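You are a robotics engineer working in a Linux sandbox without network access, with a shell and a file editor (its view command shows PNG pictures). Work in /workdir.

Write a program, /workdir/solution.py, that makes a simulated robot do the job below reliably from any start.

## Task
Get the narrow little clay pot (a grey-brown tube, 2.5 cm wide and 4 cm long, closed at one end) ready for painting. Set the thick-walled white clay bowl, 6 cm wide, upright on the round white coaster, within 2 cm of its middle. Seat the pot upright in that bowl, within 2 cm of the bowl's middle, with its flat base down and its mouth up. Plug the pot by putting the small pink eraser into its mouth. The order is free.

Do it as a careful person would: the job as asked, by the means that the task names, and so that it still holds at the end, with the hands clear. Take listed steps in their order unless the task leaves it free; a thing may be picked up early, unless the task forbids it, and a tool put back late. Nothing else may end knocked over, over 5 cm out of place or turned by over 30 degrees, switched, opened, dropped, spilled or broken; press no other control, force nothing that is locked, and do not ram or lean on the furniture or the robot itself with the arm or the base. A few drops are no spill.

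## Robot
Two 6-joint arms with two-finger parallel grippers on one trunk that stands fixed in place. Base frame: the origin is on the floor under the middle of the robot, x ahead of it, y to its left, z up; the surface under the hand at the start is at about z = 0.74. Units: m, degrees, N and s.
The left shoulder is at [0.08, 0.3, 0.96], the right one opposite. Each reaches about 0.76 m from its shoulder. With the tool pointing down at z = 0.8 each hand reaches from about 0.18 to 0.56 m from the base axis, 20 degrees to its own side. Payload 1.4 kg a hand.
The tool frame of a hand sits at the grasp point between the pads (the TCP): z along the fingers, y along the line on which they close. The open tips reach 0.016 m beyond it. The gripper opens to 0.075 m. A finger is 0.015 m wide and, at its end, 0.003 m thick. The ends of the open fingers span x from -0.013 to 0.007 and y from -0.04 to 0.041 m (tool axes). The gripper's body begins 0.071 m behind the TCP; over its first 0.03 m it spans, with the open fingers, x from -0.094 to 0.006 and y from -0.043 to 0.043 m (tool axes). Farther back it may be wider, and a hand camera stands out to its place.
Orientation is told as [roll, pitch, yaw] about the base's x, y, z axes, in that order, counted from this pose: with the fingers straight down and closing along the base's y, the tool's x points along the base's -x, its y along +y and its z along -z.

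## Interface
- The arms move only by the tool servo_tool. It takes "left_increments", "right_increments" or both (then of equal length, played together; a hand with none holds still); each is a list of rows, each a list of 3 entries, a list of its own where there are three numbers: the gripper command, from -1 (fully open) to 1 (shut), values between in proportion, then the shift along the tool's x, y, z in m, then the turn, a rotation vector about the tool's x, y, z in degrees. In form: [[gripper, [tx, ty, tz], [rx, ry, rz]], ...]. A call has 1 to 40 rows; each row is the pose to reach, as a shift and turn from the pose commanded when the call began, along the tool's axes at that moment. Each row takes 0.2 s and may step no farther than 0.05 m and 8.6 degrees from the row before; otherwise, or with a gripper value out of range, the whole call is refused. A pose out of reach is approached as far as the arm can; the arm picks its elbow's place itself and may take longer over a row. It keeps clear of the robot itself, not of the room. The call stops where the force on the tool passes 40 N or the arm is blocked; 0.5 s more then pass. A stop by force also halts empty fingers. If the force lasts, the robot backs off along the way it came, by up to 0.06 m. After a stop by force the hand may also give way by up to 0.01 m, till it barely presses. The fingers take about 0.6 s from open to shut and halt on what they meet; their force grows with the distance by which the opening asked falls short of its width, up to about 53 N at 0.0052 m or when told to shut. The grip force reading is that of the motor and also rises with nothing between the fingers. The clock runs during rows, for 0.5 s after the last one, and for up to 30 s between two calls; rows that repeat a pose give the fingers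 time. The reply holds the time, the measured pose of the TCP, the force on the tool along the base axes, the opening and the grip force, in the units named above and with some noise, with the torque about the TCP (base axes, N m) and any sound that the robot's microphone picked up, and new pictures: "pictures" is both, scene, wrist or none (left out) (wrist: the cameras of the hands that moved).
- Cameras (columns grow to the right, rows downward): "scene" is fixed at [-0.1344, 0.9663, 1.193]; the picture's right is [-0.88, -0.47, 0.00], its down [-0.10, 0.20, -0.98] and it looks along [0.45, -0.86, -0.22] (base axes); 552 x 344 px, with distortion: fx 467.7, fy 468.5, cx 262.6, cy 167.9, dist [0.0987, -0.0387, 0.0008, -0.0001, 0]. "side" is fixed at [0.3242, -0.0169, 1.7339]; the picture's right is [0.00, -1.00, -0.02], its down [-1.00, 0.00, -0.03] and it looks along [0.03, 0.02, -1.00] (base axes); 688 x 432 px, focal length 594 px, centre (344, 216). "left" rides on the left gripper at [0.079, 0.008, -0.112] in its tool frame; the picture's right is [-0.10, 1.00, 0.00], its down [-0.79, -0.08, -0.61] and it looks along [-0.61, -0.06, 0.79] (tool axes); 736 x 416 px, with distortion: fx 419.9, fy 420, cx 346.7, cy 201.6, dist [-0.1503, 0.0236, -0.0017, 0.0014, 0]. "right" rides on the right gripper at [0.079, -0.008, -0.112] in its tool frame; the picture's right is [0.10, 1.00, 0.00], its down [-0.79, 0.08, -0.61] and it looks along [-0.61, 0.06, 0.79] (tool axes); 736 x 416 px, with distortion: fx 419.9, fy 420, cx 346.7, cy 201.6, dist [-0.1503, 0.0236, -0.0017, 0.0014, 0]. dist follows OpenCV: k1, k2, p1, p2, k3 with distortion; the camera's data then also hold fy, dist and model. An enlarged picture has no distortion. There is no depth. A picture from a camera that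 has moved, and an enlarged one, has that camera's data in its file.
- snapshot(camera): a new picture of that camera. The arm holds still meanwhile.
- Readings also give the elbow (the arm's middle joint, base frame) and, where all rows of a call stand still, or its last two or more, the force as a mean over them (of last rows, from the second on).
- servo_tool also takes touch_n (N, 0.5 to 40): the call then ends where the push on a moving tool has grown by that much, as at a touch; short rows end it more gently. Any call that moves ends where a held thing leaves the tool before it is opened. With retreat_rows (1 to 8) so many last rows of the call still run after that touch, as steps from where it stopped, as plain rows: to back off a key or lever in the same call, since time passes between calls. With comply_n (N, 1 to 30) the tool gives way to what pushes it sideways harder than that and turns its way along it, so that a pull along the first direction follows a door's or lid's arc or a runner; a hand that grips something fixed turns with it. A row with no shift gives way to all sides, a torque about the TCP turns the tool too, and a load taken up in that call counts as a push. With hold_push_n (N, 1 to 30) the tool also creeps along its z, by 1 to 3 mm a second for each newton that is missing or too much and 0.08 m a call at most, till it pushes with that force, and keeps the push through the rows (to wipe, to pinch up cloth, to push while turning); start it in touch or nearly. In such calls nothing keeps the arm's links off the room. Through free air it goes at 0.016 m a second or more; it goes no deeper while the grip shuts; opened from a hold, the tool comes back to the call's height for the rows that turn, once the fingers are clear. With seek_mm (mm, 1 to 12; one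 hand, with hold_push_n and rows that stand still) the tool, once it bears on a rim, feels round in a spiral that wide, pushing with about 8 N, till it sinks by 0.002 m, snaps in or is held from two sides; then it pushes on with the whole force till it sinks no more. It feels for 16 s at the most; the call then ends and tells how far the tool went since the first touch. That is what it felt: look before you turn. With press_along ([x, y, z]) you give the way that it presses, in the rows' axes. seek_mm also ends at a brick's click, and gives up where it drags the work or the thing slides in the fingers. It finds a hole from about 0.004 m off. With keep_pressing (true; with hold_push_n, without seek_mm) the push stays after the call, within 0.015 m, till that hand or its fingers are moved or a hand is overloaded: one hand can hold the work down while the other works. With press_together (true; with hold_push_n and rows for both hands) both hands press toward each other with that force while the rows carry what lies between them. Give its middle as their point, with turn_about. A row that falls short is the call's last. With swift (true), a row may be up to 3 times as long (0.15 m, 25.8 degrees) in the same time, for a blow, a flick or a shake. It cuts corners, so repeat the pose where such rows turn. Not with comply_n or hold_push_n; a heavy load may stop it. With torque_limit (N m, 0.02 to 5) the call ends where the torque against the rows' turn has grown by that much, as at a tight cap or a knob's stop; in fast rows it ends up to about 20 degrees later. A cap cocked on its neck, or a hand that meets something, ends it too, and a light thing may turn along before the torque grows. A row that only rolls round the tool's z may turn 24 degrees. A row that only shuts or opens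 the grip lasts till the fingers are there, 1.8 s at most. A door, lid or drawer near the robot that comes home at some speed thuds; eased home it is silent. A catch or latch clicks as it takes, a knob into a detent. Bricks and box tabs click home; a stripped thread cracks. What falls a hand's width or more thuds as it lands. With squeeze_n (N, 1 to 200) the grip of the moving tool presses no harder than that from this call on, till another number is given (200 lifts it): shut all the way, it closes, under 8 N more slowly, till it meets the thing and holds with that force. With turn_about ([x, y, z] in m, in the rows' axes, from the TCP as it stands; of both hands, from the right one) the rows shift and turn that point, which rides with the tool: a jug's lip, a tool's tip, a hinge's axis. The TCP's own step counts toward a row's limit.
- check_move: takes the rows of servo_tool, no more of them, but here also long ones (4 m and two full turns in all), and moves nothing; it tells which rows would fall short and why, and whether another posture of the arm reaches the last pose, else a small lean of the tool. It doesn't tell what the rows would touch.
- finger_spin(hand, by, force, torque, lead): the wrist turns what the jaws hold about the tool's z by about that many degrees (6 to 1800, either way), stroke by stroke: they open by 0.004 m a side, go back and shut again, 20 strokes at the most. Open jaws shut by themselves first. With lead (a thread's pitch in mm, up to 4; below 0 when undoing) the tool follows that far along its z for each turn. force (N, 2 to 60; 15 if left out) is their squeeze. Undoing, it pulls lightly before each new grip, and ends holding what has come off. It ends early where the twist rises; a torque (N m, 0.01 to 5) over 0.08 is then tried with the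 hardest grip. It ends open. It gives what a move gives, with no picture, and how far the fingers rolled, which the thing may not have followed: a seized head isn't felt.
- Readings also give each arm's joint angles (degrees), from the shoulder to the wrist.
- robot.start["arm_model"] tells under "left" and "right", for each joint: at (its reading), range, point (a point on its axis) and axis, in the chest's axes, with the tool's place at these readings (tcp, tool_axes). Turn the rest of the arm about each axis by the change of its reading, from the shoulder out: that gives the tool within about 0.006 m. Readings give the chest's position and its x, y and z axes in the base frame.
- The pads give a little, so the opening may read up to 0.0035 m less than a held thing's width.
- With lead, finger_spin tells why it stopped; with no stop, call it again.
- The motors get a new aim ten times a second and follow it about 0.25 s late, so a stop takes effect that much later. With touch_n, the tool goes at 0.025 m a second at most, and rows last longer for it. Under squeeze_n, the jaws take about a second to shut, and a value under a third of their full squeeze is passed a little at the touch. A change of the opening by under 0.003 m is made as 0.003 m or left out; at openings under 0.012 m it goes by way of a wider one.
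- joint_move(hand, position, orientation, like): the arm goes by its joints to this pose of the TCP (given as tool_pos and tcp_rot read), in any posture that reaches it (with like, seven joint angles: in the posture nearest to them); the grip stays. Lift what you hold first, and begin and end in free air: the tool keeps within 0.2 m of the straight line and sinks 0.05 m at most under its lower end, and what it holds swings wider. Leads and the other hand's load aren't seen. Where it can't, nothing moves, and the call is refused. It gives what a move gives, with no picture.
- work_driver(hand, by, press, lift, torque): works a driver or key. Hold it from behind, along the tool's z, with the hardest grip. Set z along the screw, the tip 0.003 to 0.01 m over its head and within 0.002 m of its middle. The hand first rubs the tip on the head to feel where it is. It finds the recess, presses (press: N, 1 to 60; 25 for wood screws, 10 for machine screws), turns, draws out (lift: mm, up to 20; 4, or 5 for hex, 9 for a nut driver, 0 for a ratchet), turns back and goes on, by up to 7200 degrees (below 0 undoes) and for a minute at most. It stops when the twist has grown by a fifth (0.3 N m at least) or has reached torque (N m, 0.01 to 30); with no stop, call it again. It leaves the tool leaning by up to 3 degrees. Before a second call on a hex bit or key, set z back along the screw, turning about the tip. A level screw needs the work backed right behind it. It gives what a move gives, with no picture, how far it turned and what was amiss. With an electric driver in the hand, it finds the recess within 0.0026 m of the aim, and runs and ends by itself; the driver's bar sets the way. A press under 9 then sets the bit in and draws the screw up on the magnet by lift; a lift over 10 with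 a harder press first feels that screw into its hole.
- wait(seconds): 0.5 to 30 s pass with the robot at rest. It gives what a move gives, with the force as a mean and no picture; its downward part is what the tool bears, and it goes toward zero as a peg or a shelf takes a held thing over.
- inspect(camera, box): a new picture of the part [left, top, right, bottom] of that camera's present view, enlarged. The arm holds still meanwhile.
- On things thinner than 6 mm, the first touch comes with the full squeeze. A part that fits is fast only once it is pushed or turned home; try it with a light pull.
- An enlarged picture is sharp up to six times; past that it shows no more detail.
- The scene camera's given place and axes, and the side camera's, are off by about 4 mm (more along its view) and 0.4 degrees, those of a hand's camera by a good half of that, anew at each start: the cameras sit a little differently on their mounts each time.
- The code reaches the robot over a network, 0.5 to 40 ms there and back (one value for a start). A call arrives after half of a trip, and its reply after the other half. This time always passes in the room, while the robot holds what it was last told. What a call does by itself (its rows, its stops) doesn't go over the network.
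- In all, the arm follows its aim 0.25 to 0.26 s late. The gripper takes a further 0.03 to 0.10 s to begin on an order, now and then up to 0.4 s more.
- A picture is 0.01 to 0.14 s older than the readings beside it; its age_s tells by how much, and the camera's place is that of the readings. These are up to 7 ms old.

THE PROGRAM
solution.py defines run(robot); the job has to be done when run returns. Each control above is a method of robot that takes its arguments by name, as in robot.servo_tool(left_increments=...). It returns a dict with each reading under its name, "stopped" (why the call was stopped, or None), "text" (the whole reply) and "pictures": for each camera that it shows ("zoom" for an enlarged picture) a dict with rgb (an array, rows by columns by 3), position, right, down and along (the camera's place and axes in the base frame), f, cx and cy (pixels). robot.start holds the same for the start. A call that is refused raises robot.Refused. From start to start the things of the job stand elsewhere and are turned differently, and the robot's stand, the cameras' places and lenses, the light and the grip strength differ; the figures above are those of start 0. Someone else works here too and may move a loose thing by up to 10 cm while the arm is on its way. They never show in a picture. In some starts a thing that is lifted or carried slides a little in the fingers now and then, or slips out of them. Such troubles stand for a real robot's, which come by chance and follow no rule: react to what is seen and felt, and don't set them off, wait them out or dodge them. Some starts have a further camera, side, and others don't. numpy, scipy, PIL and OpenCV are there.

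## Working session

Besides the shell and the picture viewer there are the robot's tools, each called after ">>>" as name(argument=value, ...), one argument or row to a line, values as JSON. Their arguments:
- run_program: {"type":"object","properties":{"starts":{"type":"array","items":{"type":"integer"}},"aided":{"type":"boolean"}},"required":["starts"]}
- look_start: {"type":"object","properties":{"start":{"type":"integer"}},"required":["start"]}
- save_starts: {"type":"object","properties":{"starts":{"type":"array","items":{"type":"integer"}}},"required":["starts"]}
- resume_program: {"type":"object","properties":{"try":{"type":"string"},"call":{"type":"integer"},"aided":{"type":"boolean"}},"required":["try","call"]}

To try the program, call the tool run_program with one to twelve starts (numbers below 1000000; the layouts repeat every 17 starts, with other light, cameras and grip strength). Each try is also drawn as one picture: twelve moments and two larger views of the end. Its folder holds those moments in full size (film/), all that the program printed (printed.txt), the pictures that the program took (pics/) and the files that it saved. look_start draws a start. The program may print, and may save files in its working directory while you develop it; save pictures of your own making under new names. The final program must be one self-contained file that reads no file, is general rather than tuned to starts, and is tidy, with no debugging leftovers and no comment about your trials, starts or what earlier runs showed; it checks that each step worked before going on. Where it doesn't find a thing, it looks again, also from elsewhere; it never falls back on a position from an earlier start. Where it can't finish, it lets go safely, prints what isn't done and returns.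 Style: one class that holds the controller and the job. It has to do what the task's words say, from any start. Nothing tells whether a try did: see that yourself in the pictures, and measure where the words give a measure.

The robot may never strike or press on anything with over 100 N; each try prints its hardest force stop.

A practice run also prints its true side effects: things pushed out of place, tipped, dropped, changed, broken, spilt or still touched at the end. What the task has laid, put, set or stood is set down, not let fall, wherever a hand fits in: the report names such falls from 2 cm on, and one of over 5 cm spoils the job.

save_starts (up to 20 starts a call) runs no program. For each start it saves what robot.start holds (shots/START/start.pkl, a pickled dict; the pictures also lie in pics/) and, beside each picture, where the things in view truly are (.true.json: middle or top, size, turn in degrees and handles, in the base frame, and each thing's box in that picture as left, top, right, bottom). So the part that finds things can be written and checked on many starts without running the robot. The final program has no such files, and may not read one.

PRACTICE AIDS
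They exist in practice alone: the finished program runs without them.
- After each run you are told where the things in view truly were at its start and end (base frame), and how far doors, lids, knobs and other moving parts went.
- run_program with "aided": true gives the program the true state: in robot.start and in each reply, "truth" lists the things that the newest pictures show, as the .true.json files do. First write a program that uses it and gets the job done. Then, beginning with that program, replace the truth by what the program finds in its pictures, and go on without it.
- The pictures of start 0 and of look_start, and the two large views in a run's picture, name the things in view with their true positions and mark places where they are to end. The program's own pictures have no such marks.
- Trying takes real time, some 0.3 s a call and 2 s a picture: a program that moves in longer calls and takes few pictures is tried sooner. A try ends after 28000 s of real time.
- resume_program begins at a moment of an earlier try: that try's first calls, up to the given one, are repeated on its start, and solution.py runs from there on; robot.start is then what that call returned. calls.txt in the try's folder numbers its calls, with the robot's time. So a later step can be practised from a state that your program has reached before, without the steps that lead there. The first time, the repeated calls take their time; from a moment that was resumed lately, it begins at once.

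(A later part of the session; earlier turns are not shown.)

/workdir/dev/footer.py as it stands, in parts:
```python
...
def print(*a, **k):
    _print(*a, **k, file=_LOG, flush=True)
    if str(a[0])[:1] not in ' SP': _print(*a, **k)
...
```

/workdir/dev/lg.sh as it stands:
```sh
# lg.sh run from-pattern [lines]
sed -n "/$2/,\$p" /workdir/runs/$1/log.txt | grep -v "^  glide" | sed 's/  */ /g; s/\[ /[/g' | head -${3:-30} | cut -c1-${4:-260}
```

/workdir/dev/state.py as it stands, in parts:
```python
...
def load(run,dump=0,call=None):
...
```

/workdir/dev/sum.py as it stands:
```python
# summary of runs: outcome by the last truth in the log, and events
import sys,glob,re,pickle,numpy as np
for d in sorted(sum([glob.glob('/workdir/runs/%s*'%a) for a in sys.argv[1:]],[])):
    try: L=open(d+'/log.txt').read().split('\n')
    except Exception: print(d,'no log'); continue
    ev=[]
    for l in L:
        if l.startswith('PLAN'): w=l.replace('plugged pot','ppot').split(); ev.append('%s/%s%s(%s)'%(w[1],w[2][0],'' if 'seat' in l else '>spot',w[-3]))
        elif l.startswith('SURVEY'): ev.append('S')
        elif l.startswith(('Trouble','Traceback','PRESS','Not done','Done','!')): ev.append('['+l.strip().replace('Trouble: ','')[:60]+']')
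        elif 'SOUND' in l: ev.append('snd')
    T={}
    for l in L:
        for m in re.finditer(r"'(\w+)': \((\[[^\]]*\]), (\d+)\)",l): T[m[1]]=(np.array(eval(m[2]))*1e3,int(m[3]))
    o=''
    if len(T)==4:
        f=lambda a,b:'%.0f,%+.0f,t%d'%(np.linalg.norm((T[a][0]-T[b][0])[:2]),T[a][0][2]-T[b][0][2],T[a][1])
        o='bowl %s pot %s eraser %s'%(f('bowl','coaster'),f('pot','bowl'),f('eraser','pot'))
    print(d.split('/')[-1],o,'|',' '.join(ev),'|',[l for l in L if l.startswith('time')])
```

>>> run_program(
  starts=[7,1,3,10],
  aided=true,
)

```text
start 7: the program ran to its end; ended at 316 s after 223 calls; force stops 0; side effects: none; picture: runs/019_start7/film.png
truly, at the start (base frame, m): clay pinch bowl middle [0.384, 0.057, 0.751], turned 144.0 degrees; round clay coaster middle [0.429, -0.161, 0.744], turned -84.0 degrees; tall clay pot middle [0.408, -0.207, 0.76], turned -90.0 degrees; pink eraser middle [0.506, 0.044, 0.753], turned -70.0 degrees; terracotta clay pack middle [0.41, -0.3, 0.755], turned -90.0 degrees; yellow slip cup middle [0.485, -0.321, 0.756], turned -90.0 degrees; emery cloth middle [0.491, 0.25, 0.743], its own corners [[0.441, 0.276, 0.755], [0.397, 0.204, 0.744], [0.608, 0.237, 0.745], [0.574, 0.284, 0.74]], 100% lying open; front end flap middle [0.518, -0.441, 0.892], turned to 22.0 degrees (shut -90.0, open 22.0); sanding sponge middle [0.393, 0.173, 0.753]; pink sponge middle [0.55, 0.335, 0.756]; near side flap middle [0.639, -0.326, 0.871], turned to 78.0 degrees (shut -90.0, open 78.0); steel pottery rib middle [0.525, -0.139, 0.741], turned -90.0 degrees; care card middle [0.565, 0.44, 0.74], its own corners [[0.499, 0.407, 0.74], [0.626, 0.398, 0.74], [0.631, 0.473, 0.74], [0.504, 0.482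, 0.74]], 100% lying open; lump of soft clay middle [0.37, 0.535, 0.766]; clay coil middle [0.508, -0.109, 0.745], turned -132.0 degrees; clay roller middle [0.455, 0.53, 0.765], turned -90.0 degrees
truly, at the end (base frame, m): clay pinch bowl middle [0.434, -0.156, 0.757], turned 150.0 degrees; round clay coaster middle [0.432, -0.157, 0.744], turned -84.0 degrees; tall clay pot middle [0.434, -0.156, 0.778], turned -29.0 degrees; pink eraser middle [0.434, -0.155, 0.792], turned -9.0 degrees; front end flap middle [0.518, -0.441, 0.892], turned to 22.0 degrees (shut -90.0, open 22.0); terracotta clay pack middle [0.41, -0.3, 0.755], turned -90.0 degrees; yellow slip cup middle [0.485, -0.321, 0.756], turned -90.0 degrees; sanding sponge middle [0.393, 0.173, 0.753]; emery cloth middle [0.491, 0.25, 0.743], its own corners [[0.441, 0.276, 0.755], [0.397, 0.204, 0.744], [0.608, 0.237, 0.745], [0.574, 0.284, 0.74]], 100% lying open; canvas board middle [0.395, 0.53, 0.746], turned -90.0 degrees; pink sponge middle [0.55, 0.335, 0.756]; clay roller middle [0.455, 0.53, 0.765], turned -90.0 degrees; near side flap middle [0.639, -0.326, 0.871], turned to 78.0 degrees (shut -90.0, open 78.0); round sponge middle [0.433, -0.551, 0.754]; care card middle [0.565, 0.44, 0.74], its own corners [[0.499, 0.407, 0.74], [0.626, 0.398, 0.74], [0.631, 0.473, 0.74], [0.504, 0.482, 0.74]], 100% lying open; steel pottery rib middle [0.525, -0.139, 0.741], turned -90.0 degrees
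truly, parts that move: front end flap turns from -90 (shut) to 22 (open) degrees: 22 at the start, 22 to 22 on the way, 22 at the end; near side flap turns from -90 (shut) to 78 (open) degrees: 78 at the start, 78 to 78 on the way, 78 at the end; far side flap turns from -90 (shut) to 26 (open) degrees: 26 at the start, 26 to 26 on the way, 26 at the end
Done.
time 378 cpu 109

start 1: the program ran to its end; ended at 418 s after 299 calls; force stops 0; side effects: none; picture: runs/019_start1/film.png
truly, at the start (base frame, m): clay pinch bowl middle [0.482, 0.235, 0.751], turned 16.0 degrees; round clay coaster middle [0.495, 0.085, 0.744], turned -90.0 degrees; tall clay pot middle [0.458, 0.003, 0.753], turned -170.0 degrees; pink eraser middle [0.559, 0.281, 0.753], turned 64.0 degrees; sanding sponge middle [0.443, 0.373, 0.753]; round sponge middle [0.483, -0.351, 0.754]; front end flap middle [0.568, -0.241, 0.892], turned to 22.0 degrees (shut -90.0, open 22.0); paper towel middle [0.506, 0.246, 0.74], its own corners [[0.433, 0.325, 0.74], [0.441, 0.142, 0.74], [0.596, 0.154, 0.74], [0.56, 0.366, 0.74]], 100% lying open; clay stopper middle [0.461, 0.173, 0.748], turned -90.0 degrees; paper towel middle [0.512, 0.186, 0.741], its own corners [[0.429, 0.32, 0.74], [0.452, 0.012, 0.74], [0.631, 0.093, 0.74], [0.592, 0.331, 0.741]], 100% lying open; small clay dish middle [0.51, 0.147, 0.747], turned -90.0 degrees; terracotta clay pack middle [0.46, -0.1, 0.755], turned -90.0 degrees; emery cloth middle [0.541, 0.45, 0.743], its own corners [[0.491, 0.476, 0.755], [0.447, 0.404, 0.744], [0.658, 0.437, 0.745], [0.624, 0.484, 0.74]], 100% lying open; steel modelling tool middle [0.606, 0.231, 0.743], turned 91.0 degrees; yellow slip cup middle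 [0.535, -0.121, 0.756], turned -90.0 degrees; clay pack middle [0.628, -0.234, 0.774], turned -85.0 degrees
truly, at the end (base frame, m): clay pinch bowl middle [0.503, 0.081, 0.757], turned 26.0 degrees; round clay coaster middle [0.502, 0.081, 0.744], turned -88.0 degrees; tall clay pot middle [0.504, 0.079, 0.777], turned 102.0 degrees; pink eraser middle [0.506, 0.077, 0.791], turned 50.0 degrees; sanding sponge middle [0.443, 0.373, 0.753]; round sponge middle [0.483, -0.351, 0.754]; front end flap middle [0.568, -0.241, 0.892], turned to 22.0 degrees (shut -90.0, open 22.0); paper towel middle [0.506, 0.246, 0.74], its own corners [[0.433, 0.325, 0.74], [0.441, 0.142, 0.74], [0.596, 0.154, 0.74], [0.56, 0.366, 0.74]], 100% lying open; clay stopper middle [0.461, 0.173, 0.748], turned -90.0 degrees; emery cloth middle [0.541, 0.45, 0.743], its own corners [[0.491, 0.476, 0.755], [0.447, 0.404, 0.744], [0.658, 0.437, 0.745], [0.624, 0.484, 0.74]], 100% lying open; paper towel middle [0.512, 0.186, 0.741], its own corners [[0.429, 0.32, 0.74], [0.452, 0.012, 0.742], [0.631, 0.093, 0.74], [0.592, 0.331, 0.741]], 100% lying open; small clay dish middle [0.51, 0.147, 0.747], turned -90.0 degrees; terracotta clay pack middle [0.46, -0.1, 0.755], turned -90.0 degrees; steel modelling tool middle [0.606, 0.231, 0.743], turned 91.0 degrees; toothpick middle [0.565, 0.143, 0.742], turned -168.0 degrees; clay pack middle [0.628, -0.234, 0.774], turned -85.0 degrees
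truly, parts that move: front end flap turns from -90 (shut) to 22 (open) degrees: 22 at the start, 22 to 22 on the way, 22 at the end; far side flap turns from -90 (shut) to 26 (open) degrees: 26 at the start, 26 to 26 on the way, 26 at the end; near side flap turns from -90 (shut) to 78 (open) degrees: 78 at the start, 78 to 78 on the way, 78 at the end
Done.
time 489 cpu 153

start 3: the program ran to its end; ended at 972 s after 522 calls; force stops 0; side effects: tall pot on the floor; tall pot was dropped, not set down; picture: runs/019_start3/film.png
truly, at the start (base frame, m): clay pinch bowl middle [0.488, 0.14, 0.751], turned -179.0 degrees; round clay coaster middle [0.508, -0.071, 0.744], turned 47.0 degrees; tall clay pot middle [0.547, -0.115, 0.752], turned -27.0 degrees; pink eraser middle [0.609, 0.091, 0.753], turned -157.0 degrees; sanding sponge middle [0.493, 0.273, 0.753]; terracotta clay pack middle [0.51, -0.2, 0.755], turned -90.0 degrees; front end flap middle [0.618, -0.341, 0.892], turned to 22.0 degrees (shut -90.0, open 22.0); round sponge middle [0.533, -0.451, 0.754]; emery cloth middle [0.591, 0.35, 0.743], its own corners [[0.541, 0.376, 0.755], [0.497, 0.304, 0.744], [0.708, 0.337, 0.745], [0.674, 0.384, 0.74]], 100% lying open; yellow slip cup middle [0.585, -0.221, 0.756], turned -90.0 degrees; paper towel middle [0.556, 0.146, 0.74], its own corners [[0.483, 0.225, 0.74], [0.491, 0.042, 0.74], [0.646, 0.054, 0.74], [0.61, 0.266, 0.74]], 100% lying open; clay stopper middle [0.511, 0.073, 0.748], turned -90.0 degrees; clay pack middle [0.678, -0.334, 0.774], turned -85.0 degrees; pink sponge middle [0.65, 0.435, 0.756]; paper towel middle [0.562, 0.086, 0.741], its own corners [[0.479, 0.22, 0.74], [0.502, -0.088, 0.74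], [0.681, -0.007, 0.74], [0.642, 0.231, 0.741]], 100% lying open; small clay dish middle [0.56, 0.047, 0.747], turned -90.0 degrees
truly, at the end (base frame, m): clay pinch bowl middle [0.488, 0.14, 0.751], turned -179.0 degrees; round clay coaster middle [0.511, -0.073, 0.744], turned 49.0 degrees; tall clay pot middle [0.018, 0.354, 0.012], turned 35.0 degrees; pink eraser middle [0.609, 0.091, 0.753], turned -157.0 degrees; sanding sponge middle [0.493, 0.273, 0.753]; front end flap middle [0.618, -0.341, 0.892], turned to 22.0 degrees (shut -90.0, open 22.0); terracotta clay pack middle [0.51, -0.2, 0.755], turned -90.0 degrees; round sponge middle [0.533, -0.451, 0.754]; clay stopper middle [0.511, 0.073, 0.748], turned -90.0 degrees; paper towel middle [0.556, 0.146, 0.74], its own corners [[0.483, 0.225, 0.74], [0.491, 0.042, 0.74], [0.646, 0.054, 0.74], [0.61, 0.266, 0.74]], 100% lying open; yellow slip cup middle [0.585, -0.221, 0.756], turned -90.0 degrees; emery cloth middle [0.591, 0.35, 0.743], its own corners [[0.541, 0.376, 0.755], [0.497, 0.304, 0.744], [0.708, 0.337, 0.745], [0.674, 0.384, 0.74]], 100% lying open; paper towel middle [0.562, 0.086, 0.741], its own corners [[0.479, 0.22, 0.74], [0.502, -0.088, 0.74], [0.681, -0.007, 0.74], [0.642, 0.231, 0.741]], 100% lying open; small clay dish middle [0.56, 0.047, 0.747], turned -90.0 degrees; clay pack middle [0.678, -0.334, 0.774], turned -85.0 degrees; near side flap middle [0.739, -0.226, 0.871], turned to 78.0 degrees (shut -90.0, open 78.0)
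truly, parts that move: front end flap turns from -90 (shut) to 22 (open) degrees: 22 at the start, 22 to 22 on the way, 22 at the end; near side flap turns from -90 (shut) to 78 (open) degrees: 78 at the start, 78 to 78 on the way, 78 at the end; far side flap turns from -90 (shut) to 26 (open) degrees: 26 at the start, 26 to 26 on the way, 26 at the end
Trouble: the pot slipped from the fingers
Trouble: no way was found to take the pot
Trouble: no way was found to take the pot
Trouble: no way was found to take the pot
Trouble: no way was found to take the pot
Trouble: no way was found to take the pot
Trouble: no way was found to take the pot
Trouble: no way was found to take the pot
Trouble: no way was found to take the pot
Trouble: the pot could not be lined up with its place
Not done: the pot is not plugged with the eraser; the bowl is not on the coaster; the pot is not upright in the bowl
time 1168 cpu 591

start 10: the program ran to its end; ended at 332 s after 249 calls; force stops 0; side effects: none; picture: runs/019_start10/film.png
truly, at the start (base frame, m): clay pinch bowl middle [0.425, 0.221, 0.751], turned 114.0 degrees; round clay coaster middle [0.401, -0.001, 0.744], turned 90.0 degrees; tall clay pot middle [0.411, -0.069, 0.76], turned -75.0 degrees; pink eraser middle [0.491, 0.224, 0.753], turned -25.0 degrees; front end flap middle [0.518, -0.291, 0.892], turned to 22.0 degrees (shut -90.0, open 22.0); sanding sponge middle [0.393, 0.323, 0.753]; round sponge middle [0.433, -0.401, 0.754]; paper towel middle [0.456, 0.196, 0.74], its own corners [[0.383, 0.275, 0.74], [0.391, 0.092, 0.74], [0.546, 0.104, 0.74], [0.51, 0.316, 0.74]], 100% lying open; emery cloth middle [0.491, 0.4, 0.743], its own corners [[0.441, 0.426, 0.755], [0.397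, 0.354, 0.744], [0.608, 0.387, 0.745], [0.574, 0.434, 0.74]], 100% lying open; terracotta clay pack middle [0.41, -0.15, 0.755], turned -90.0 degrees; yellow slip cup middle [0.485, -0.171, 0.756], turned -90.0 degrees; clay pack middle [0.578, -0.284, 0.774], turned -85.0 degrees; clay stopper middle [0.411, 0.123, 0.748], turned -90.0 degrees; paper towel middle [0.462, 0.136, 0.741], its own corners [[0.378, 0.27, 0.741], [0.402, -0.038, 0.74], [0.581, 0.043, 0.74], [0.542, 0.281, 0.741]], 100% lying open; steel modelling tool middle [0.556, 0.181, 0.743], turned 91.0 degrees; small clay dish middle [0.46, 0.097, 0.747], turned -90.0 degrees
truly, at the end (base frame, m): clay pinch bowl middle [0.401, -0.002, 0.757], turned 145.0 degrees; round clay coaster middle [0.401, -0.001, 0.744], turned 90.0 degrees; tall clay pot middle [0.401, -0.002, 0.778], turned -33.0 degrees; pink eraser middle [0.402, -0.002, 0.79], turned 4.0 degrees; front end flap middle [0.518, -0.291, 0.892], turned to 22.0 degrees (shut -90.0, open 22.0); sanding sponge middle [0.393, 0.323, 0.753]; round sponge middle [0.433, -0.401, 0.754]; emery cloth middle [0.491, 0.4, 0.743], its own corners [[0.441, 0.426, 0.755], [0.397, 0.354, 0.744], [0.608, 0.387, 0.745], [0.574, 0.434, 0.74]], 100% lying open; terracotta clay pack middle [0.41, -0.15, 0.755], turned -90.0 degrees; paper towel middle [0.456, 0.196, 0.74], its own corners [[0.383, 0.275, 0.74], [0.391, 0.092, 0.74], [0.546, 0.104, 0.74], [0.509, 0.316, 0.74]], 100% lying open; yellow slip cup middle [0.485, -0.171, 0.756], turned -90.0 degrees; clay pack middle [0.578, -0.284, 0.774], turned -85.0 degrees; clay stopper middle [0.411, 0.123, 0.748], turned -90.0 degrees; far side flap middle [0.658, -0.357, 0.894], turned to 26.0 degrees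 (shut -90.0, open 26.0); pink sponge middle [0.55, 0.485, 0.756]; paper towel middle [0.462, 0.136, 0.741], its own corners [[0.379, 0.27, 0.74], [0.402, -0.038, 0.74], [0.581, 0.043, 0.74], [0.542, 0.281, 0.741]], 100% lying open
truly, parts that move: front end flap turns from -90 (shut) to 22 (open) degrees: 22 at the start, 22 to 22 on the way, 22 at the end; far side flap turns from -90 (shut) to 26 (open) degrees: 26 at the start, 26 to 26 on the way, 26 at the end; near side flap turns from -90 (shut) to 78 (open) degrees: 78 at the start, 78 to 78 on the way, 78 at the end
Done.
time 376 cpu 114
```

```bash
cd /workdir; python dev/sum.py 019; sh dev/lg.sh 019_start3 "SURVEY" 48 250
```

```text
019_start1 bowl 1,+13,t0 pot 2,+20,t11 eraser 3,+14,t11 | S pot/l>spot(0.44) eraser/l(0.82) bowl/l(1.08) ppot/l(1.08) ppot/l(1.08) ppot/l(1.09) [Done.] | ['time 489 cpu 153']
019_start10 bowl 1,+13,t0 pot 0,+21,t3 eraser 1,+12,t2 | S pot/l>spot(0.27) eraser/l(0.91) bowl/l(1.06) ppot/l(1.12) [Done.] | ['time 376 cpu 114']
019_start3 bowl 214,+7,t1 pot 125,+11,t55 eraser 157,-9,t0 | S pot/r>spot(-0.29) [the pot slipped from the fingers] S [no way was found to take the pot] S [no way was found to take the pot] S [no way was found to take the pot] S [no way was found to take the pot] S [no way was found to take the pot] S [no way was found to take the pot] S [no way was found to take the pot] S [no way was found to take the pot] S pot/r>spot(-0.34) pot/l>spot(0.51) [the pot could not be lined up with its place] snd [Not done: the pot is not plugged with the eraser; the bowl i] | ['time 1168 cpu 591']
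019_start7 bowl 2,+13,t0 pot 0,+21,t4 eraser 1,+14,t4 | S eraser/r(0.81) bowl/r(1.11) ppot/r(1.01) ppot/r(1.07) [Done.] | ['time 378 cpu 109']
SURVEY {'bowl': array([482.5, 135.3, 750. ]), 'coaster': array([497.7, -77.2, 743.8]), 'pot': (array([536.8, -121.9, 752.3]), array([0.6, 0.8, 0. ])), 'eraser': array([603.1, 83.4, 752. ])} seats {'left': array([-0.4, 2.7, -0.1]), 'right': array([-1.
PLAN pot right lean 115 z [0.26, 0.36, -0.9] -> (array([599. , -63. , 752.4]), array([0.9, -0.5, 0. ])) v -0.29 t 25
 fingers r 40.6 -> 40.7 force 0.0 
 look r [5.3 -3.9 0.7] 0.9 {'bowl': ([0.488, 0.14, 0.751], 1), 'coaster': ([0.508, -0.071, 0.744], 0), 'pot': ([0.547, -0.115, 0.752], 88), 'eraser': ([0.609, 0.091, 0.753], 0)}
 fit#0 pot share 0.73 n 95 moved [-0.3 -0.2 0.4] turned 1.3 tilt 88.9 base [524.7 -138.3 12.4]
 settle r by [-7.1 5.9 -0. ] miss [0.9 -1.9 0.4] 0.8 calls 1
 look r [-0.1 -0.1 -0.7] 0.0 
 fit#1 pot share 0.74 n 94 moved [0. 0.2 0.4] turned 1.1 tilt 88.9 base [524.8 -138.1 12.5]
 settle r by [-0.7 2.1 -26.7] miss [0.2 -1.4 0.3] 0.5 calls 1
 look r [0.1 0. 0.3] 0.0 
 fit#2 pot share 0.70 n 83 moved [-0.1 -0.1 0.4] turned 1.2 tilt 88.8 base [524.6 -138.1 12.4]
 settle r by [-0.4 1.2 -18.7] miss [0.6 -0.3 0.6] 1.9 calls 3
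 look r [-0.3 1. 0.1] 0.1 {'coaster': ([0.508, -0.071, 0.744], 1)}
 fit#3 pot share 0.75 n 70 moved [0.9 1. 0.2] turned 0.1 tilt 90.1 base [525.5 -137.1 12.7]
 fingers r 0.0 -> 24.6 force 16.5 
 PICKED
 look r [-0.1 0.2 -0.2] 0.0 {'coaster': ([0.508, -0.071, 0.744], 0), 'pot': ([0.546, -0.114, 0.769], 88)}
 fit#4 pot share 0.79 n 115 moved [-2.3 -1.1 -0.1] turned 2.2 tilt 88.1 base [523.4 -139.2 29.8]
 dest None [581.7 -53. 752.4] score 0.41 z [0.44, -0.07, -0.9] free 24.9
Trouble: the pot slipped from the fingers
 fingers r 18.6 -> 19.0 force 0.1 
 find bowl True | 0.62-0.04 n769 [482 135 750] t0 | 0.32-0.12 n730 [475 267 756] t0 | 0.28-0.15 n715 [505 269 756] t0
 find coaster True | 0.55-0.10 n929 [497 -77 743] t1 | 0.24-0.20 n751 [480 130 743] t0 | 0.22-0.20 n703 [480 140 743] t0
 find pot True | 0.74-0.10 n879 [539 -115 752] t89 | 0.53-0.09 n832 [539 -115 751] t90 | 0.34-0.19 n880 [754 429 752] t90
 plug top None
 find eraser True | 0.93-0.06 n423 [603 83 752] t1 | 0.42-0.27 n482 [753 503 747] t90 | 0.42-0.27 n480 [754 501 747] t90
SURVEY {'bowl': array([482.3, 135.4, 750. ]), 'coaster': array([497.5, -77.2, 744. ]), 'pot': (array([539.8, -115. , 752.3]), array([0.6, 0.8, 0. ])), 'eraser': array([603.1, 83.5, 752.1])} seats {'left': array([-0.6, 2.7, 0.1]), 'right': array([-1.8
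Trouble: no way was found to take the pot
 find bowl True | 0.62-0.04 n771 [482 135 750] t0 | 0.34-0.12 n734 [475 267 756] t0 | 0.30-0.14 n714 [505 270 756] t0
 find coaster True | 0.59-0.10 n932 [497 -77 743] t2 | 0.24-0.20 n749 [480 130 743] t1 | 0.27-0.25 n870 [712 191 744] t1
 find pot True | 0.72-0.08 n875 [540 -114 751] t89 | 0.52-0.08 n838 [540 -115 751] t90 | 0.31-0.18 n616 [487 140 752] t90
 plug top None
 find eraser True | 0.91-0.05 n412 [603 83 752] t1 | 0.40-0.22 n449 [554 45 747] t90 | 0.36-0.22 n428 [555 45 748] t90
SURVEY {'bowl': array([482.3, 135.4, 750.1]), 'coaster': array([497.3, -77.3, 743.9]), 'pot': (array([540.1, -114.8, 751.9]), array([0.6, 0.8, 0. ])), 'eraser': array([603.1, 83.5, 752.1])} seats {'left': array([-0.7, 2.7, 0. ]), 'right': array([-1.7
Trouble: no way was found to take the pot
 find bowl True | 0.63-0.04 n773 [482 135 750] t1 | 0.30-0.12 n752 [481 266 756] t0 | 0.30-0.15 n708 [504 270 756] t0
 find coaster True | 0.59-0.10 n933 [497 -77 743] t2 | 0.23-0.20 n720 [479 129 743] t1 | 0.22-0.20 n780 [479 135 743] t1
 find pot True | 0.75-0.10 n852 [540 -114 751] t88 | 0.53-0.09 n824 [540 -115 751] t90 | 0.33-0.19 n532 [489 125 751] t90
 plug top None
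 find eraser True | 0.91-0.06 n433 [603 83 752] t0 | 0.41-0.22 n444 [558 43 747] t90 | 0.40-0.22 n420 [555 45 747] t90
SURVEY {'bowl': array([482.3, 135.4, 750. ]), 'coaster': array([497.3, -77.2, 743.8]), 'pot': (array([540.1, -114.8, 751.9]), array([0.6, 0.8, 0. ])), 'eraser': array([603.1, 83.5, 752.1])} seats {'left': array([-0.8, 2.7, 0.1]), 'right': array([-1.6
Trouble: no way was found to take the pot
 find bowl True | 0.63-0.03 n772 [482 135 749] t1 | 0.34-0.13 n730 [475 267 756] t0 | 0.29-0.15 n709 [504 270 756] t0
 find coaster True | 0.56-0.10 n933 [497 -77 743] t2 | 0.24-0.20 n739 [479 130 743] t1 | 0.28-0.25 n868 [705 188 743] t0
 find pot True | 0.76-0.10 n854 [540 -114 751] t87 | 0.54-0.08 n827 [540 -115 751] t90 | 0.35-0.18 n486 [489 124 751] t90
 plug top None
 find eraser True | 0.92-0.05 n433 [603 83 752] t0 | 0.39-0.23 n449 [555 45 748] t90 | 0.43-0.28 n370 [755 461 748] t90
SURVEY {'bowl': array([482.3, 135.4, 749.9]), 'coaster': array([497.5, -77.2, 743.9]), 'pot': (array([540.2, -114.7, 751.9]), array([0.6, 0.8, 0. ])), 'eraser': array([603.1, 83.5, 752. ])} seats {'left': array([-0.8, 2.7, 0.1]), 'right': array([-1.6
```

View /workdir/runs/019_start3/film.png

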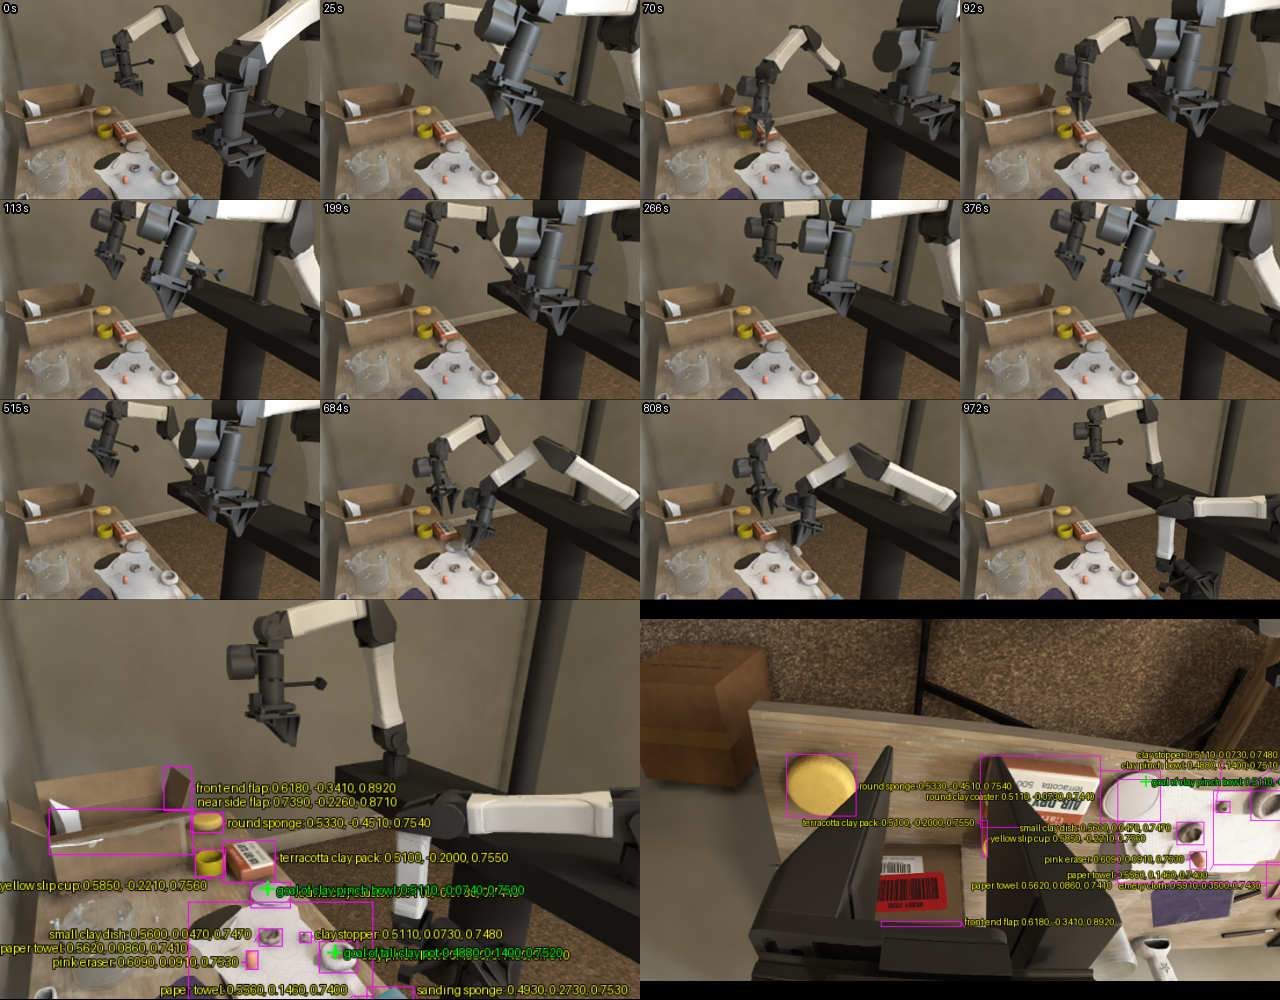

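```bash
cd /workdir; sed -n '/PLAN pot left/,$p' runs/019_start3/log.txt | sed 's/  */ /g; s/\[ /[/g' | cut -c1-220 | awk 'NR<2 || NR>14' | head -70
```

```text
PLAN pot left lean -45 z [-0.26, -0.65, -0.71] -> (array([481., 9., 760.]), array([0., 0., 1.])) v 0.51 t 629
 fingers l 0.0 -> 25.1 force 16.7 
 glide l to [502.6 22.4 46.8] by [0. 0. 20.] miss [2.9 -0.6 -2.2] 0.2 F [4. -0.7 -0.7] w 25.1 
 PICKED
 look l [0.3 0.2 -0.2] 0.0 {'pot': ([0.503, 0.012, 0.77], 88)}
 fit#18 pot share 0.73 n 110 moved [-0.6 1.8 -1.3] turned 2.8 tilt 88.4 base [487.6 -10.6 29.4]
 dest None [481. 9. 740.] score 0.57 z [0.47, 0.32, -0.82] free 22.6
 glide l to [476.2 3.3 61.5] by [-29.5 -18.7 17. ] miss [0.7 -2.9 -3.4] 0.5 F [1.3 -1. -0.2] w 25.1 
 glide r to [499.4 -158.7 124.9] by [170.6 182.3 -117.6] miss [1.1 -0.3 -2.5] 0.8 F [-5.8 0. -0.2] w 40.5 
 look l [0.4 -0.4 -1.5] 0.3 r [2.7 1.3 0.6] 0.6 {'pot': ([0.491, 0.015, 0.772], 13)}
 fit#19 pot share 0.70 n 190 moved [-1.4 -0.3 -0.5] turned 4.1 tilt 14.8 base [478.8 4.5 16.6]
 settle l by [2.2 4.5 -9.7] miss [-5.8 -3.1 8.3] 1.4 calls 8
 look l [0.1 0. -0.1] 0.1 r [-0.1 -0. 0.1] 0.0 {'pot': ([0.487, 0.017, 0.771], 14)}
 fit#21 pot share 0.71 n 189 moved [0. 0.1 0.7] turned 0.6 tilt 14.5 base [475. 6.9 15.7]
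 settle l by [6. 2.1 -8.9] miss [-16.9 -2.9 53.9] 7.5 calls 8
 look l [-0.7 -1.4 -0. ] 0.2 r [-0. -0.2 0.1] 0.0 {'pot': ([0.474, 0.015, 0.816], 19)}
 fit#23 pot share 0.75 n 121 moved [0.7 0.3 -1.3] turned 4.1 tilt 13.6 base [463.3 9.5 59.8]
 glide l to [479.8 -1.2 46.6] by [17.7 -0.5 -53.2] miss [-16.7 -4.6 50.1] 7.1 F [-0.3 -0.3 1.4] w 24.9 
 settle l by [17.7 -0.5 -53.2] miss [-18.6 -2.1 63.5] 12.7 calls 10
 look l [0.1 -0.6 -0.5] 0.2 r [-0. -0.1 0.1] 0.0 {'pot': ([0.473, 0.016, 0.827], 28)}
 fit#25 pot share 0.81 n 107 moved [0.6 -0. -0.7] turned 1.3 tilt 21.2 base [461.7 12.7 71. ]
 glide l to [480.5 -7.5 46.7] by [19.3 -3.7 -63. ] miss [-22.8 -11.8 108.3] 9.1 F [-1.2 2.6 -0.8] w 24.9 
 settle l by [19.3 -3.7 -63. ] miss [-32.9 3.3 13.5] 6.9 calls 10
 look l [0.2 -0.2 0. ] 0.0 r [0. -0.1 0.1] 0.0 {'pot': ([0.46, 0.017, 0.779], 31)}
 fit#27 pot share 0.68 n 185 moved [-1.6 -0.3 0.7] turned 5.2 tilt 28.7 base [444.6 14.5 24.3]
 glide l to [484.2 -10. 45.3] by [36.4 -5.5 -14.9] miss [-32.2 1.6 10.5] 6.2 F [-8. 8.7 2.8] w 24.6 
 settle l by [36.4 -5.5 -14.9] miss [-21.2 19.5 16.4] 4.8 calls 9
 look l [0.3 0.1 -0.2] 0.2 r [0. 0.1 0.1] 0.0 {'pot': ([0.475, 0.032, 0.781], 33)}
 fit#29 pot share 0.70 n 171 moved [-1.2 -0.1 -0.5] turned 0.4 tilt 31.4 base [459.4 31.1 26.6]
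 glide l to [484.8 -12.6 44.7] by [21.6 -22.1 -16.8] miss [-18.9 20.4 14.6] 6.4 F [-4.5 7.1 1.8] w 24.5 
 settle l by [21.6 -22.1 -16.8] miss [-27. 20.4 13.2] 6.7 calls 9
 look l [0.2 -0.3 -0.1] 0.1 r [-0. -0. 0.1] 0.0 {'pot': ([0.469, 0.032, 0.779], 40)}
 fit#31 pot share 0.67 n 178 moved [0. 0. 0.4] turned 0.6 tilt 38.4 base [452.4 32.6 26. ]
 glide l to [486.6 -16.1 42.8] by [28.6 -23.6 -15. ] miss [-20. 14. -0.5] 1.3 F [-4.9 7.6 1.5] w 24.5 
 settle l by [28.6 -23.6 -15. ] miss [-24.5 16.1 -5.6] 1.7 calls 9
 look l [0.1 -0.1 0.2] 0.2 r [-0. 0. 0.1] 0.0 {'pot': ([0.469, 0.022, 0.762], 49)}
 fit#33 pot share 0.53 n 200 moved [-2.1 1. -1.1] turned 3.0 tilt 39.5 base [454.6 26.2 4.9]
 fit#35 pot share 0.53 n 200 moved [-2.1 1. -1.1] turned 3.0 tilt 39.5 base [454.6 26.2 4.9]
 fit#37 pot share 0.37 n 183 moved [-1.1 -0.3 0.5] turned 8.2 tilt 35.6 base [459.2 26.1 0.6]
 fit#39 pot share 0.54 n 220 moved [-1.5 -1.2 1.8] turned 2.5 tilt 49.0 base [446.1 20.5 10. ]
 fit#41 pot share 0.40 n 198 moved [-3.4 -0.9 -0. ] turned 3.1 tilt 45.7 base [445.6 21.7 2.3]
 fit#43 pot share 0.41 n 199 moved [-1.8 1.3 -1.9] turned 5.8 tilt 34.7 base [464. 27.9 4.2]
 fit#45 pot share 0.42 n 192 moved [-1.6 -0.9 1. ] turned 0.6 tilt 34.4 base [466.2 26.1 2.1]
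 glide l to [488.5 -17.2 43.5] by [26.4 -17.2 6.2] miss [-23.8 16.2 -5.3] 1.0 F [-6.7 7.1 1.6] w 24.6 
 settle l by [26.4 -17.2 6.2] miss [-23.1 15.2 -7.8] 2.2 calls 9
 look l [0.5 -0.9 -0.7] 0.4 r [-0. 0. 0.1] 0.1 {'pot': ([0.471, 0.016, 0.762], 55)}
 fit#47 pot share 0.41 n 171 moved [-2.5 0.1 -0.7] turned 9.9 tilt 35.4 base [460.7 24.9 1.3]
 fit#49 pot share 0.41 n 171 moved [-2.5 0.1 -0.7] turned 9.9 tilt 35.4 base [460.7 24.9 1.3]
 fit#51 pot share 0.44 n 183 moved [-1.5 -1.9 1.8] turned 2.9 tilt 38.1 base [459.4 22.4 -0.6]
 fit#53 pot share 0.51 n 213 moved [-0.1 -1.2 1.4] turned 1.7 tilt 49.0 base [449.7 18.4 6.8]
 fit#55 pot share 0.39 n 238 moved [-0.7 -0.2 1.4] turned 7.2 tilt 51.6 base [447.8 18.1 2.5]
 fit#57 pot share 0.40 n 193 moved [-1.1 -0.8 1.6] turned 4.6 tilt 35.7 base [471. 25.4 4.6]
 fit#59 pot share 0.40 n 182 moved [-1.1 -0.5 0.2] turned 2.7 tilt 35.8 base [470.4 25.7 -1.8]
 glide l to [497.2 -12.4 40.6] by [31.3 -9.4 5.6] miss [-22.5 17. -1.9] 2.0 F [-5.2 8.6 2.7] w 24.4 
 settle l by [31.3 -9.4 5.6] miss [-30.5 24. -8.7] 3.8 calls 9
Trouble: the pot could not be lined up with its place
 glide l to [466.7 11.7 251.9] by [0. 0. 220.] miss [-27.8 25.5 -214.5] 11.1 F [4.3 -5.6 -2.2] w 24.1 
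 glide l to [497.1 -14.2 251.9] by [58.3 -51.4 214.5] miss [-72.1 55.1 -227.9] 13.8 F [1. -3.2 -2.9] w 24.1 
 glide l to [497.1 -14.2 60.3] by [72.1 -55.1 36.4] miss [-156. 180.7 -141. ] 33.9 F [-0.7 -0.8 -3.1] w 24.1 
 sink -116.0
 SOUND heard: thud
 fingers l 40.6 -> 41.2 force 0.0 
 glide l to [220.6 285.8 -15.5] by [0. 0. 45.] miss [0. 0. -45.] 0.0 F [1.2 -0.3 -0.5] w 41.2 
 glide l to [220.6 285.8 79.5] by [0. 0. 140.] miss [-0. -0.8 -162.3] 0.3 F [0.2 0.3 3.3] w 41.2 
 glide l to [330. 340. 240.] by [109.4 54.9 322.8] miss [-75.6 -89.4 -325.8] 178.6 F [-1.9 -0.1 4. ] w 41.2 
 glide r to [330. -340. 240.] by [-172.7 -183.9 118.2] miss [0.8 1.7 1.7] 0.5 F [4.2 0.2 0.6] w 40.5 
Not done: the pot is not plugged with the eraser; the bowl is not on the coaster; the pot is not upright in the bowl
time 1168 cpu 591
```

View /workdir/runs/019_start3/relief1.png

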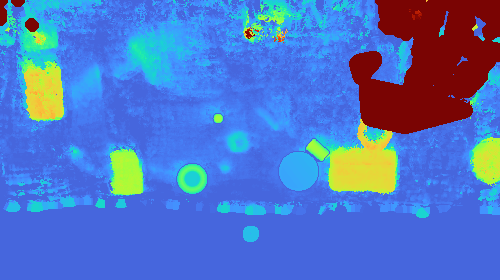

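```bash
cd /workdir; python - <<'E'
import pickle,numpy as np
np.set_printoptions(precision=1,suppress=True,linewidth=200)
C=pickle.load(open('runs/019_start3/cmd.pkl','rb'))
idx=[i for i,c in enumerate(C) if c[0]=='servo_tool' and 'right_increments' in c[1] and 'left_increments' not in c[1]]
k=idx[-2]; print(k,idx[-4:])
print(C[k][2]['text'][:1500])
for i in range(k-2,k+26):
    n,a,r=C[i]
    if n!='servo_tool': continue
    h='left' if 'left_increments' in a else 'right'
    row=a[h+'_increments'][-1]
    extra=[l for l in r['text'].split('\n') if ':' not in l[:24] or l.startswith(('note','stopped','warn'))]
    print(i,h[0],len(a[h+'_increments']),np.array(row[1])*1e3,np.array(row[2]),np.array(r[h+'_tool_pos'])*1e3,np.array(r[h+'_joint angles']),r['clock'],extra)
E
```

```text
387 [360, 366, 387, 521]
clock: 683.7
left_tool_pos: [0.4859, 0.0109, 0.7957]
left_tcp_rot: [-3.2, 34.2, -149.3]
left_wrist_force: [1.0, -0.1, 0.6]
left_wrist_torque: [-0.06, 0.04, 0.04]
left_grip_width: 0.0251
left_gripper_force: 16.6
left_joint angles: [48.7, 60.8, 0.0, 67.9, 47.9, 124.1, -100.7]
left_elbow: [0.225, 0.112, 1.0891]
right_tool_pos: [0.5162, -0.1388, 0.8677]
right_tcp_rot: [-10.0, -33.7, 103.4]
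right_wrist_force: [-5.8, 0.0, -0.2]
right_wrist_torque: [-0.05, -0.05, -0.07]
right_grip_width: 0.0405
right_gripper_force: 0.1
right_joint angles: [13.0, 40.7, 0.0, 76.8, 50.9, 56.7, -83.9]
right_elbow: [0.2468, -0.2569, 1.16]
right joints allow a turn about the tool's z of: [210.0, 0.0]
chest position: [0.0001, 0.0002, 0.96]
chest axes: [[1.0, 0.0, 0.0], [0.0, 1.0, 0.0], [0.0, 0.0, 1.0]]
386 l 16 [-20.7 -17.4  17.5] [16.1 74.9 28.9] [486.1  10.8 796. ] [  48.7   60.8    0.    67.9   47.9  124.1 -100.7] 679.0 ["left joints allow a turn about the tool's z of: [10.0, -220.0]"]
387 r 20 [-157.6  199.9  130.3] [-31.4 -28.8 -92.2] [ 516.2 -138.8  867.7] [ 13.   40.7   0.   76.8  50.9  56.7 -83.9] 683.7 ["right joints allow a turn about the tool's z of: [210.0, 0.0]"]
393 l 3 [-3.2  1.6 12.4] [ 0.5 -0.6 -1.6] [485.7  10.8 795.3] [  48.7   60.9    0.    67.9   47.9  124.2 -100.7] 690.4 ['left hand out of reach, approached as far as the arm can: row 2 (row 2: the arm would meet the other arm; short by 0.007 m and 1.0 degrees)', "left joints allow a turn about the tool's z of: [10.0, 0.0]"]
394 l 4 [ 0.6 -0.9  2.8] [ 0.1  0.  -0.4] [485.5  10.7 795.5] [  48.7   60.9    0.    67.9   48.   124.2 -100.7] 691.1 ['left hand out of reach, approached as far as the arm can: row 1 (row 1: the arm would meet the other arm; short by 0.004 m and 0.0 degrees)', "left joints allow a turn about the tool's z of: [10.0, 0.0]"]
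395 l 4 [ 0.6 -0.9  2.8] [ 0.2 -0.1 -0.5] [485.5  10.7 795.4] [  48.7   60.9    0.    67.9   48.   124.2 -100.7] 691.8 ['left hand out of reach, approached as far as the arm can: row 1 (row 1: the arm would meet the other arm; short by 0.004 m and 0.0 degrees)', "left joints allow a turn about the tool's z of: [10.0, 0.0]"]
396 l 4 [ 0.6 -0.9  2.8] [ 0.1 -0.  -0.4] [484.5  11.6 794.3] [  48.8   60.9    0.    68.2   47.9  124.2 -100.8] 693.2 ['left hand out of reach, approached as far as the arm can: row 4 (row 4: the arm would meet the other arm; short by 0.004 m and 0.0 degrees)', "left joints allow a turn about the tool's z of: [10.0, 0.0]"]
397 l 3 [ 0.6 -0.9  2.8] [-0.   0.1 -0.2] [485.2  11.1 794.2] [  48.8   60.9    0.    68.3   47.7  124.2 -100.9] 694.3 ["left joints allow a turn about the tool's z of: [10.0, 0.0]"]
398 l 3 [ 0.6 -0.9  2.9] [ 0.2  0.1 -0.5] [484.5  11.  794.3] [  48.8   60.8    0.    68.2   47.8  124.2 -100.9] 695.0 ['left hand out of reach, approached as far as the arm can: row 1 (row 1: the arm would meet the other arm; short by 0.004 m and 0.0 degrees)', "left joints allow a turn about the tool's z of: [10.0, 0.0]"]
399 l 3 [ 0.6 -1.   2.8] [ 0.1  0.  -0.4] [483.7  11.7 794.4] [  48.8   60.8    0.    68.3   48.   124.2 -101. ] 696.2 ['left hand out of reach, approached as far as the arm can: row 3 (row 3: the arm would meet the other arm; short by 0.003 m and 0.0 degrees)', "left joints allow a turn about the tool's z of: [10.0, 0.0]"]
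400 l 3 [ 0.6 -1.   2.8] [ 0.  -0.  -0.3] [482.3  12.3 794.4] [  48.9   60.8    0.    68.3   48.6  124.3 -101.1] 697.3 ['left hand out of reach, approached as far as the arm can: row 3 (row 3: the arm would meet the other arm; short by 0.006 m and 1.0 degrees)', "left joints allow a turn about the tool's z of: [10.0, 0.0]"]
406 l 4 [0.  0.4 3. ] [ 0.3 -0.   1.9] [479.6  13.5 795. ] [  49.1   60.7    0.    68.1   50.1  124.3 -102.2] 704.5 ['left hand out of reach, approached as far as the arm can: row 4 (row 4: the arm would meet the other arm; short by 0.007 m and 0.0 degrees)', "left joints allow a turn about the tool's z of: [10.0, 0.0]"]
407 l 4 [ 0.7 -0.7  2.7] [ 0.3 -0.  -0. ] [480.7  12.3 796.7] [  49.1   60.5    0.    68.2   49.7  124.3 -102.3] 705.9 ["left joints allow a turn about the tool's z of: [10.0, 0.0]"]
408 l 5 [ 0.5 -0.5  2.9] [0.1 0.1 0.3] [479.7  13.3 799.6] [  49.1   60.2    0.    68.1   50.6  124.4 -102.6] 707.4 ['left hand out of reach, approached as far as the arm can: row 5 (row 5: the arm would meet the other arm; short by 0.004 m and 1.0 degrees)', "left joints allow a turn about the tool's z of: [10.0, 0.0]"]
409 l 5 [ 0.6 -0.9  2.8] [ 0.2  0.  -0.1] [476.7  15.4 803.2] [  49.2   59.9    0.    67.9   52.4  124.4 -102.7] 709.0 ['left hand out of reach, approached as far as the arm can: row 5 (row 5: the arm would meet the other arm; short by 0.007 m and 1.0 degrees)', "left joints allow a turn about the tool's z of: [10.0, 0.0]"]
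410 l 7 [ 0.7 -1.2  2.7] [ 0.2  0.  -0.5] [477.9  14.  810.2] [  49.2   59.4    0.    67.    53.6  124.5 -102.8] 710.9 ['left hand out of reach, approached as far as the arm can: row 7 (row 7: the arm would meet the other arm; short by 0.005 m and 1.0 degrees)', "left joints allow a turn about the tool's z of: [10.0, 0.0]"]
411 l 9 [ 0.3 -1.4  3.1] [ 0.6  0.  -1.1] [473.7  15.9 821.1] [  49.5   59.3    0.    64.6   58.7  124.7 -102.5] 712.8 ['left hand out of reach, approached as far as the arm can: row 7 (row 7: the arm would meet the other arm; short by 0.006 m and 1.0 degrees)', "left joints allow a turn about the tool's z of: [10.0, 0.0]"]
412 l 13 [ 0.1 -1.5  3. ] [ 1.  -0.8 -1.6] [473.3  15.4 821.3] [  49.6   59.3    0.    64.6   58.7  124.8 -102.5] 713.6 ['left hand out of reach, approached as far as the arm can: row 1 (row 1: the arm would meet the other arm; short by 0.005 m and 1.0 degrees)', "left joints allow a turn about the tool's z of: [10.0, 0.0]"]
```

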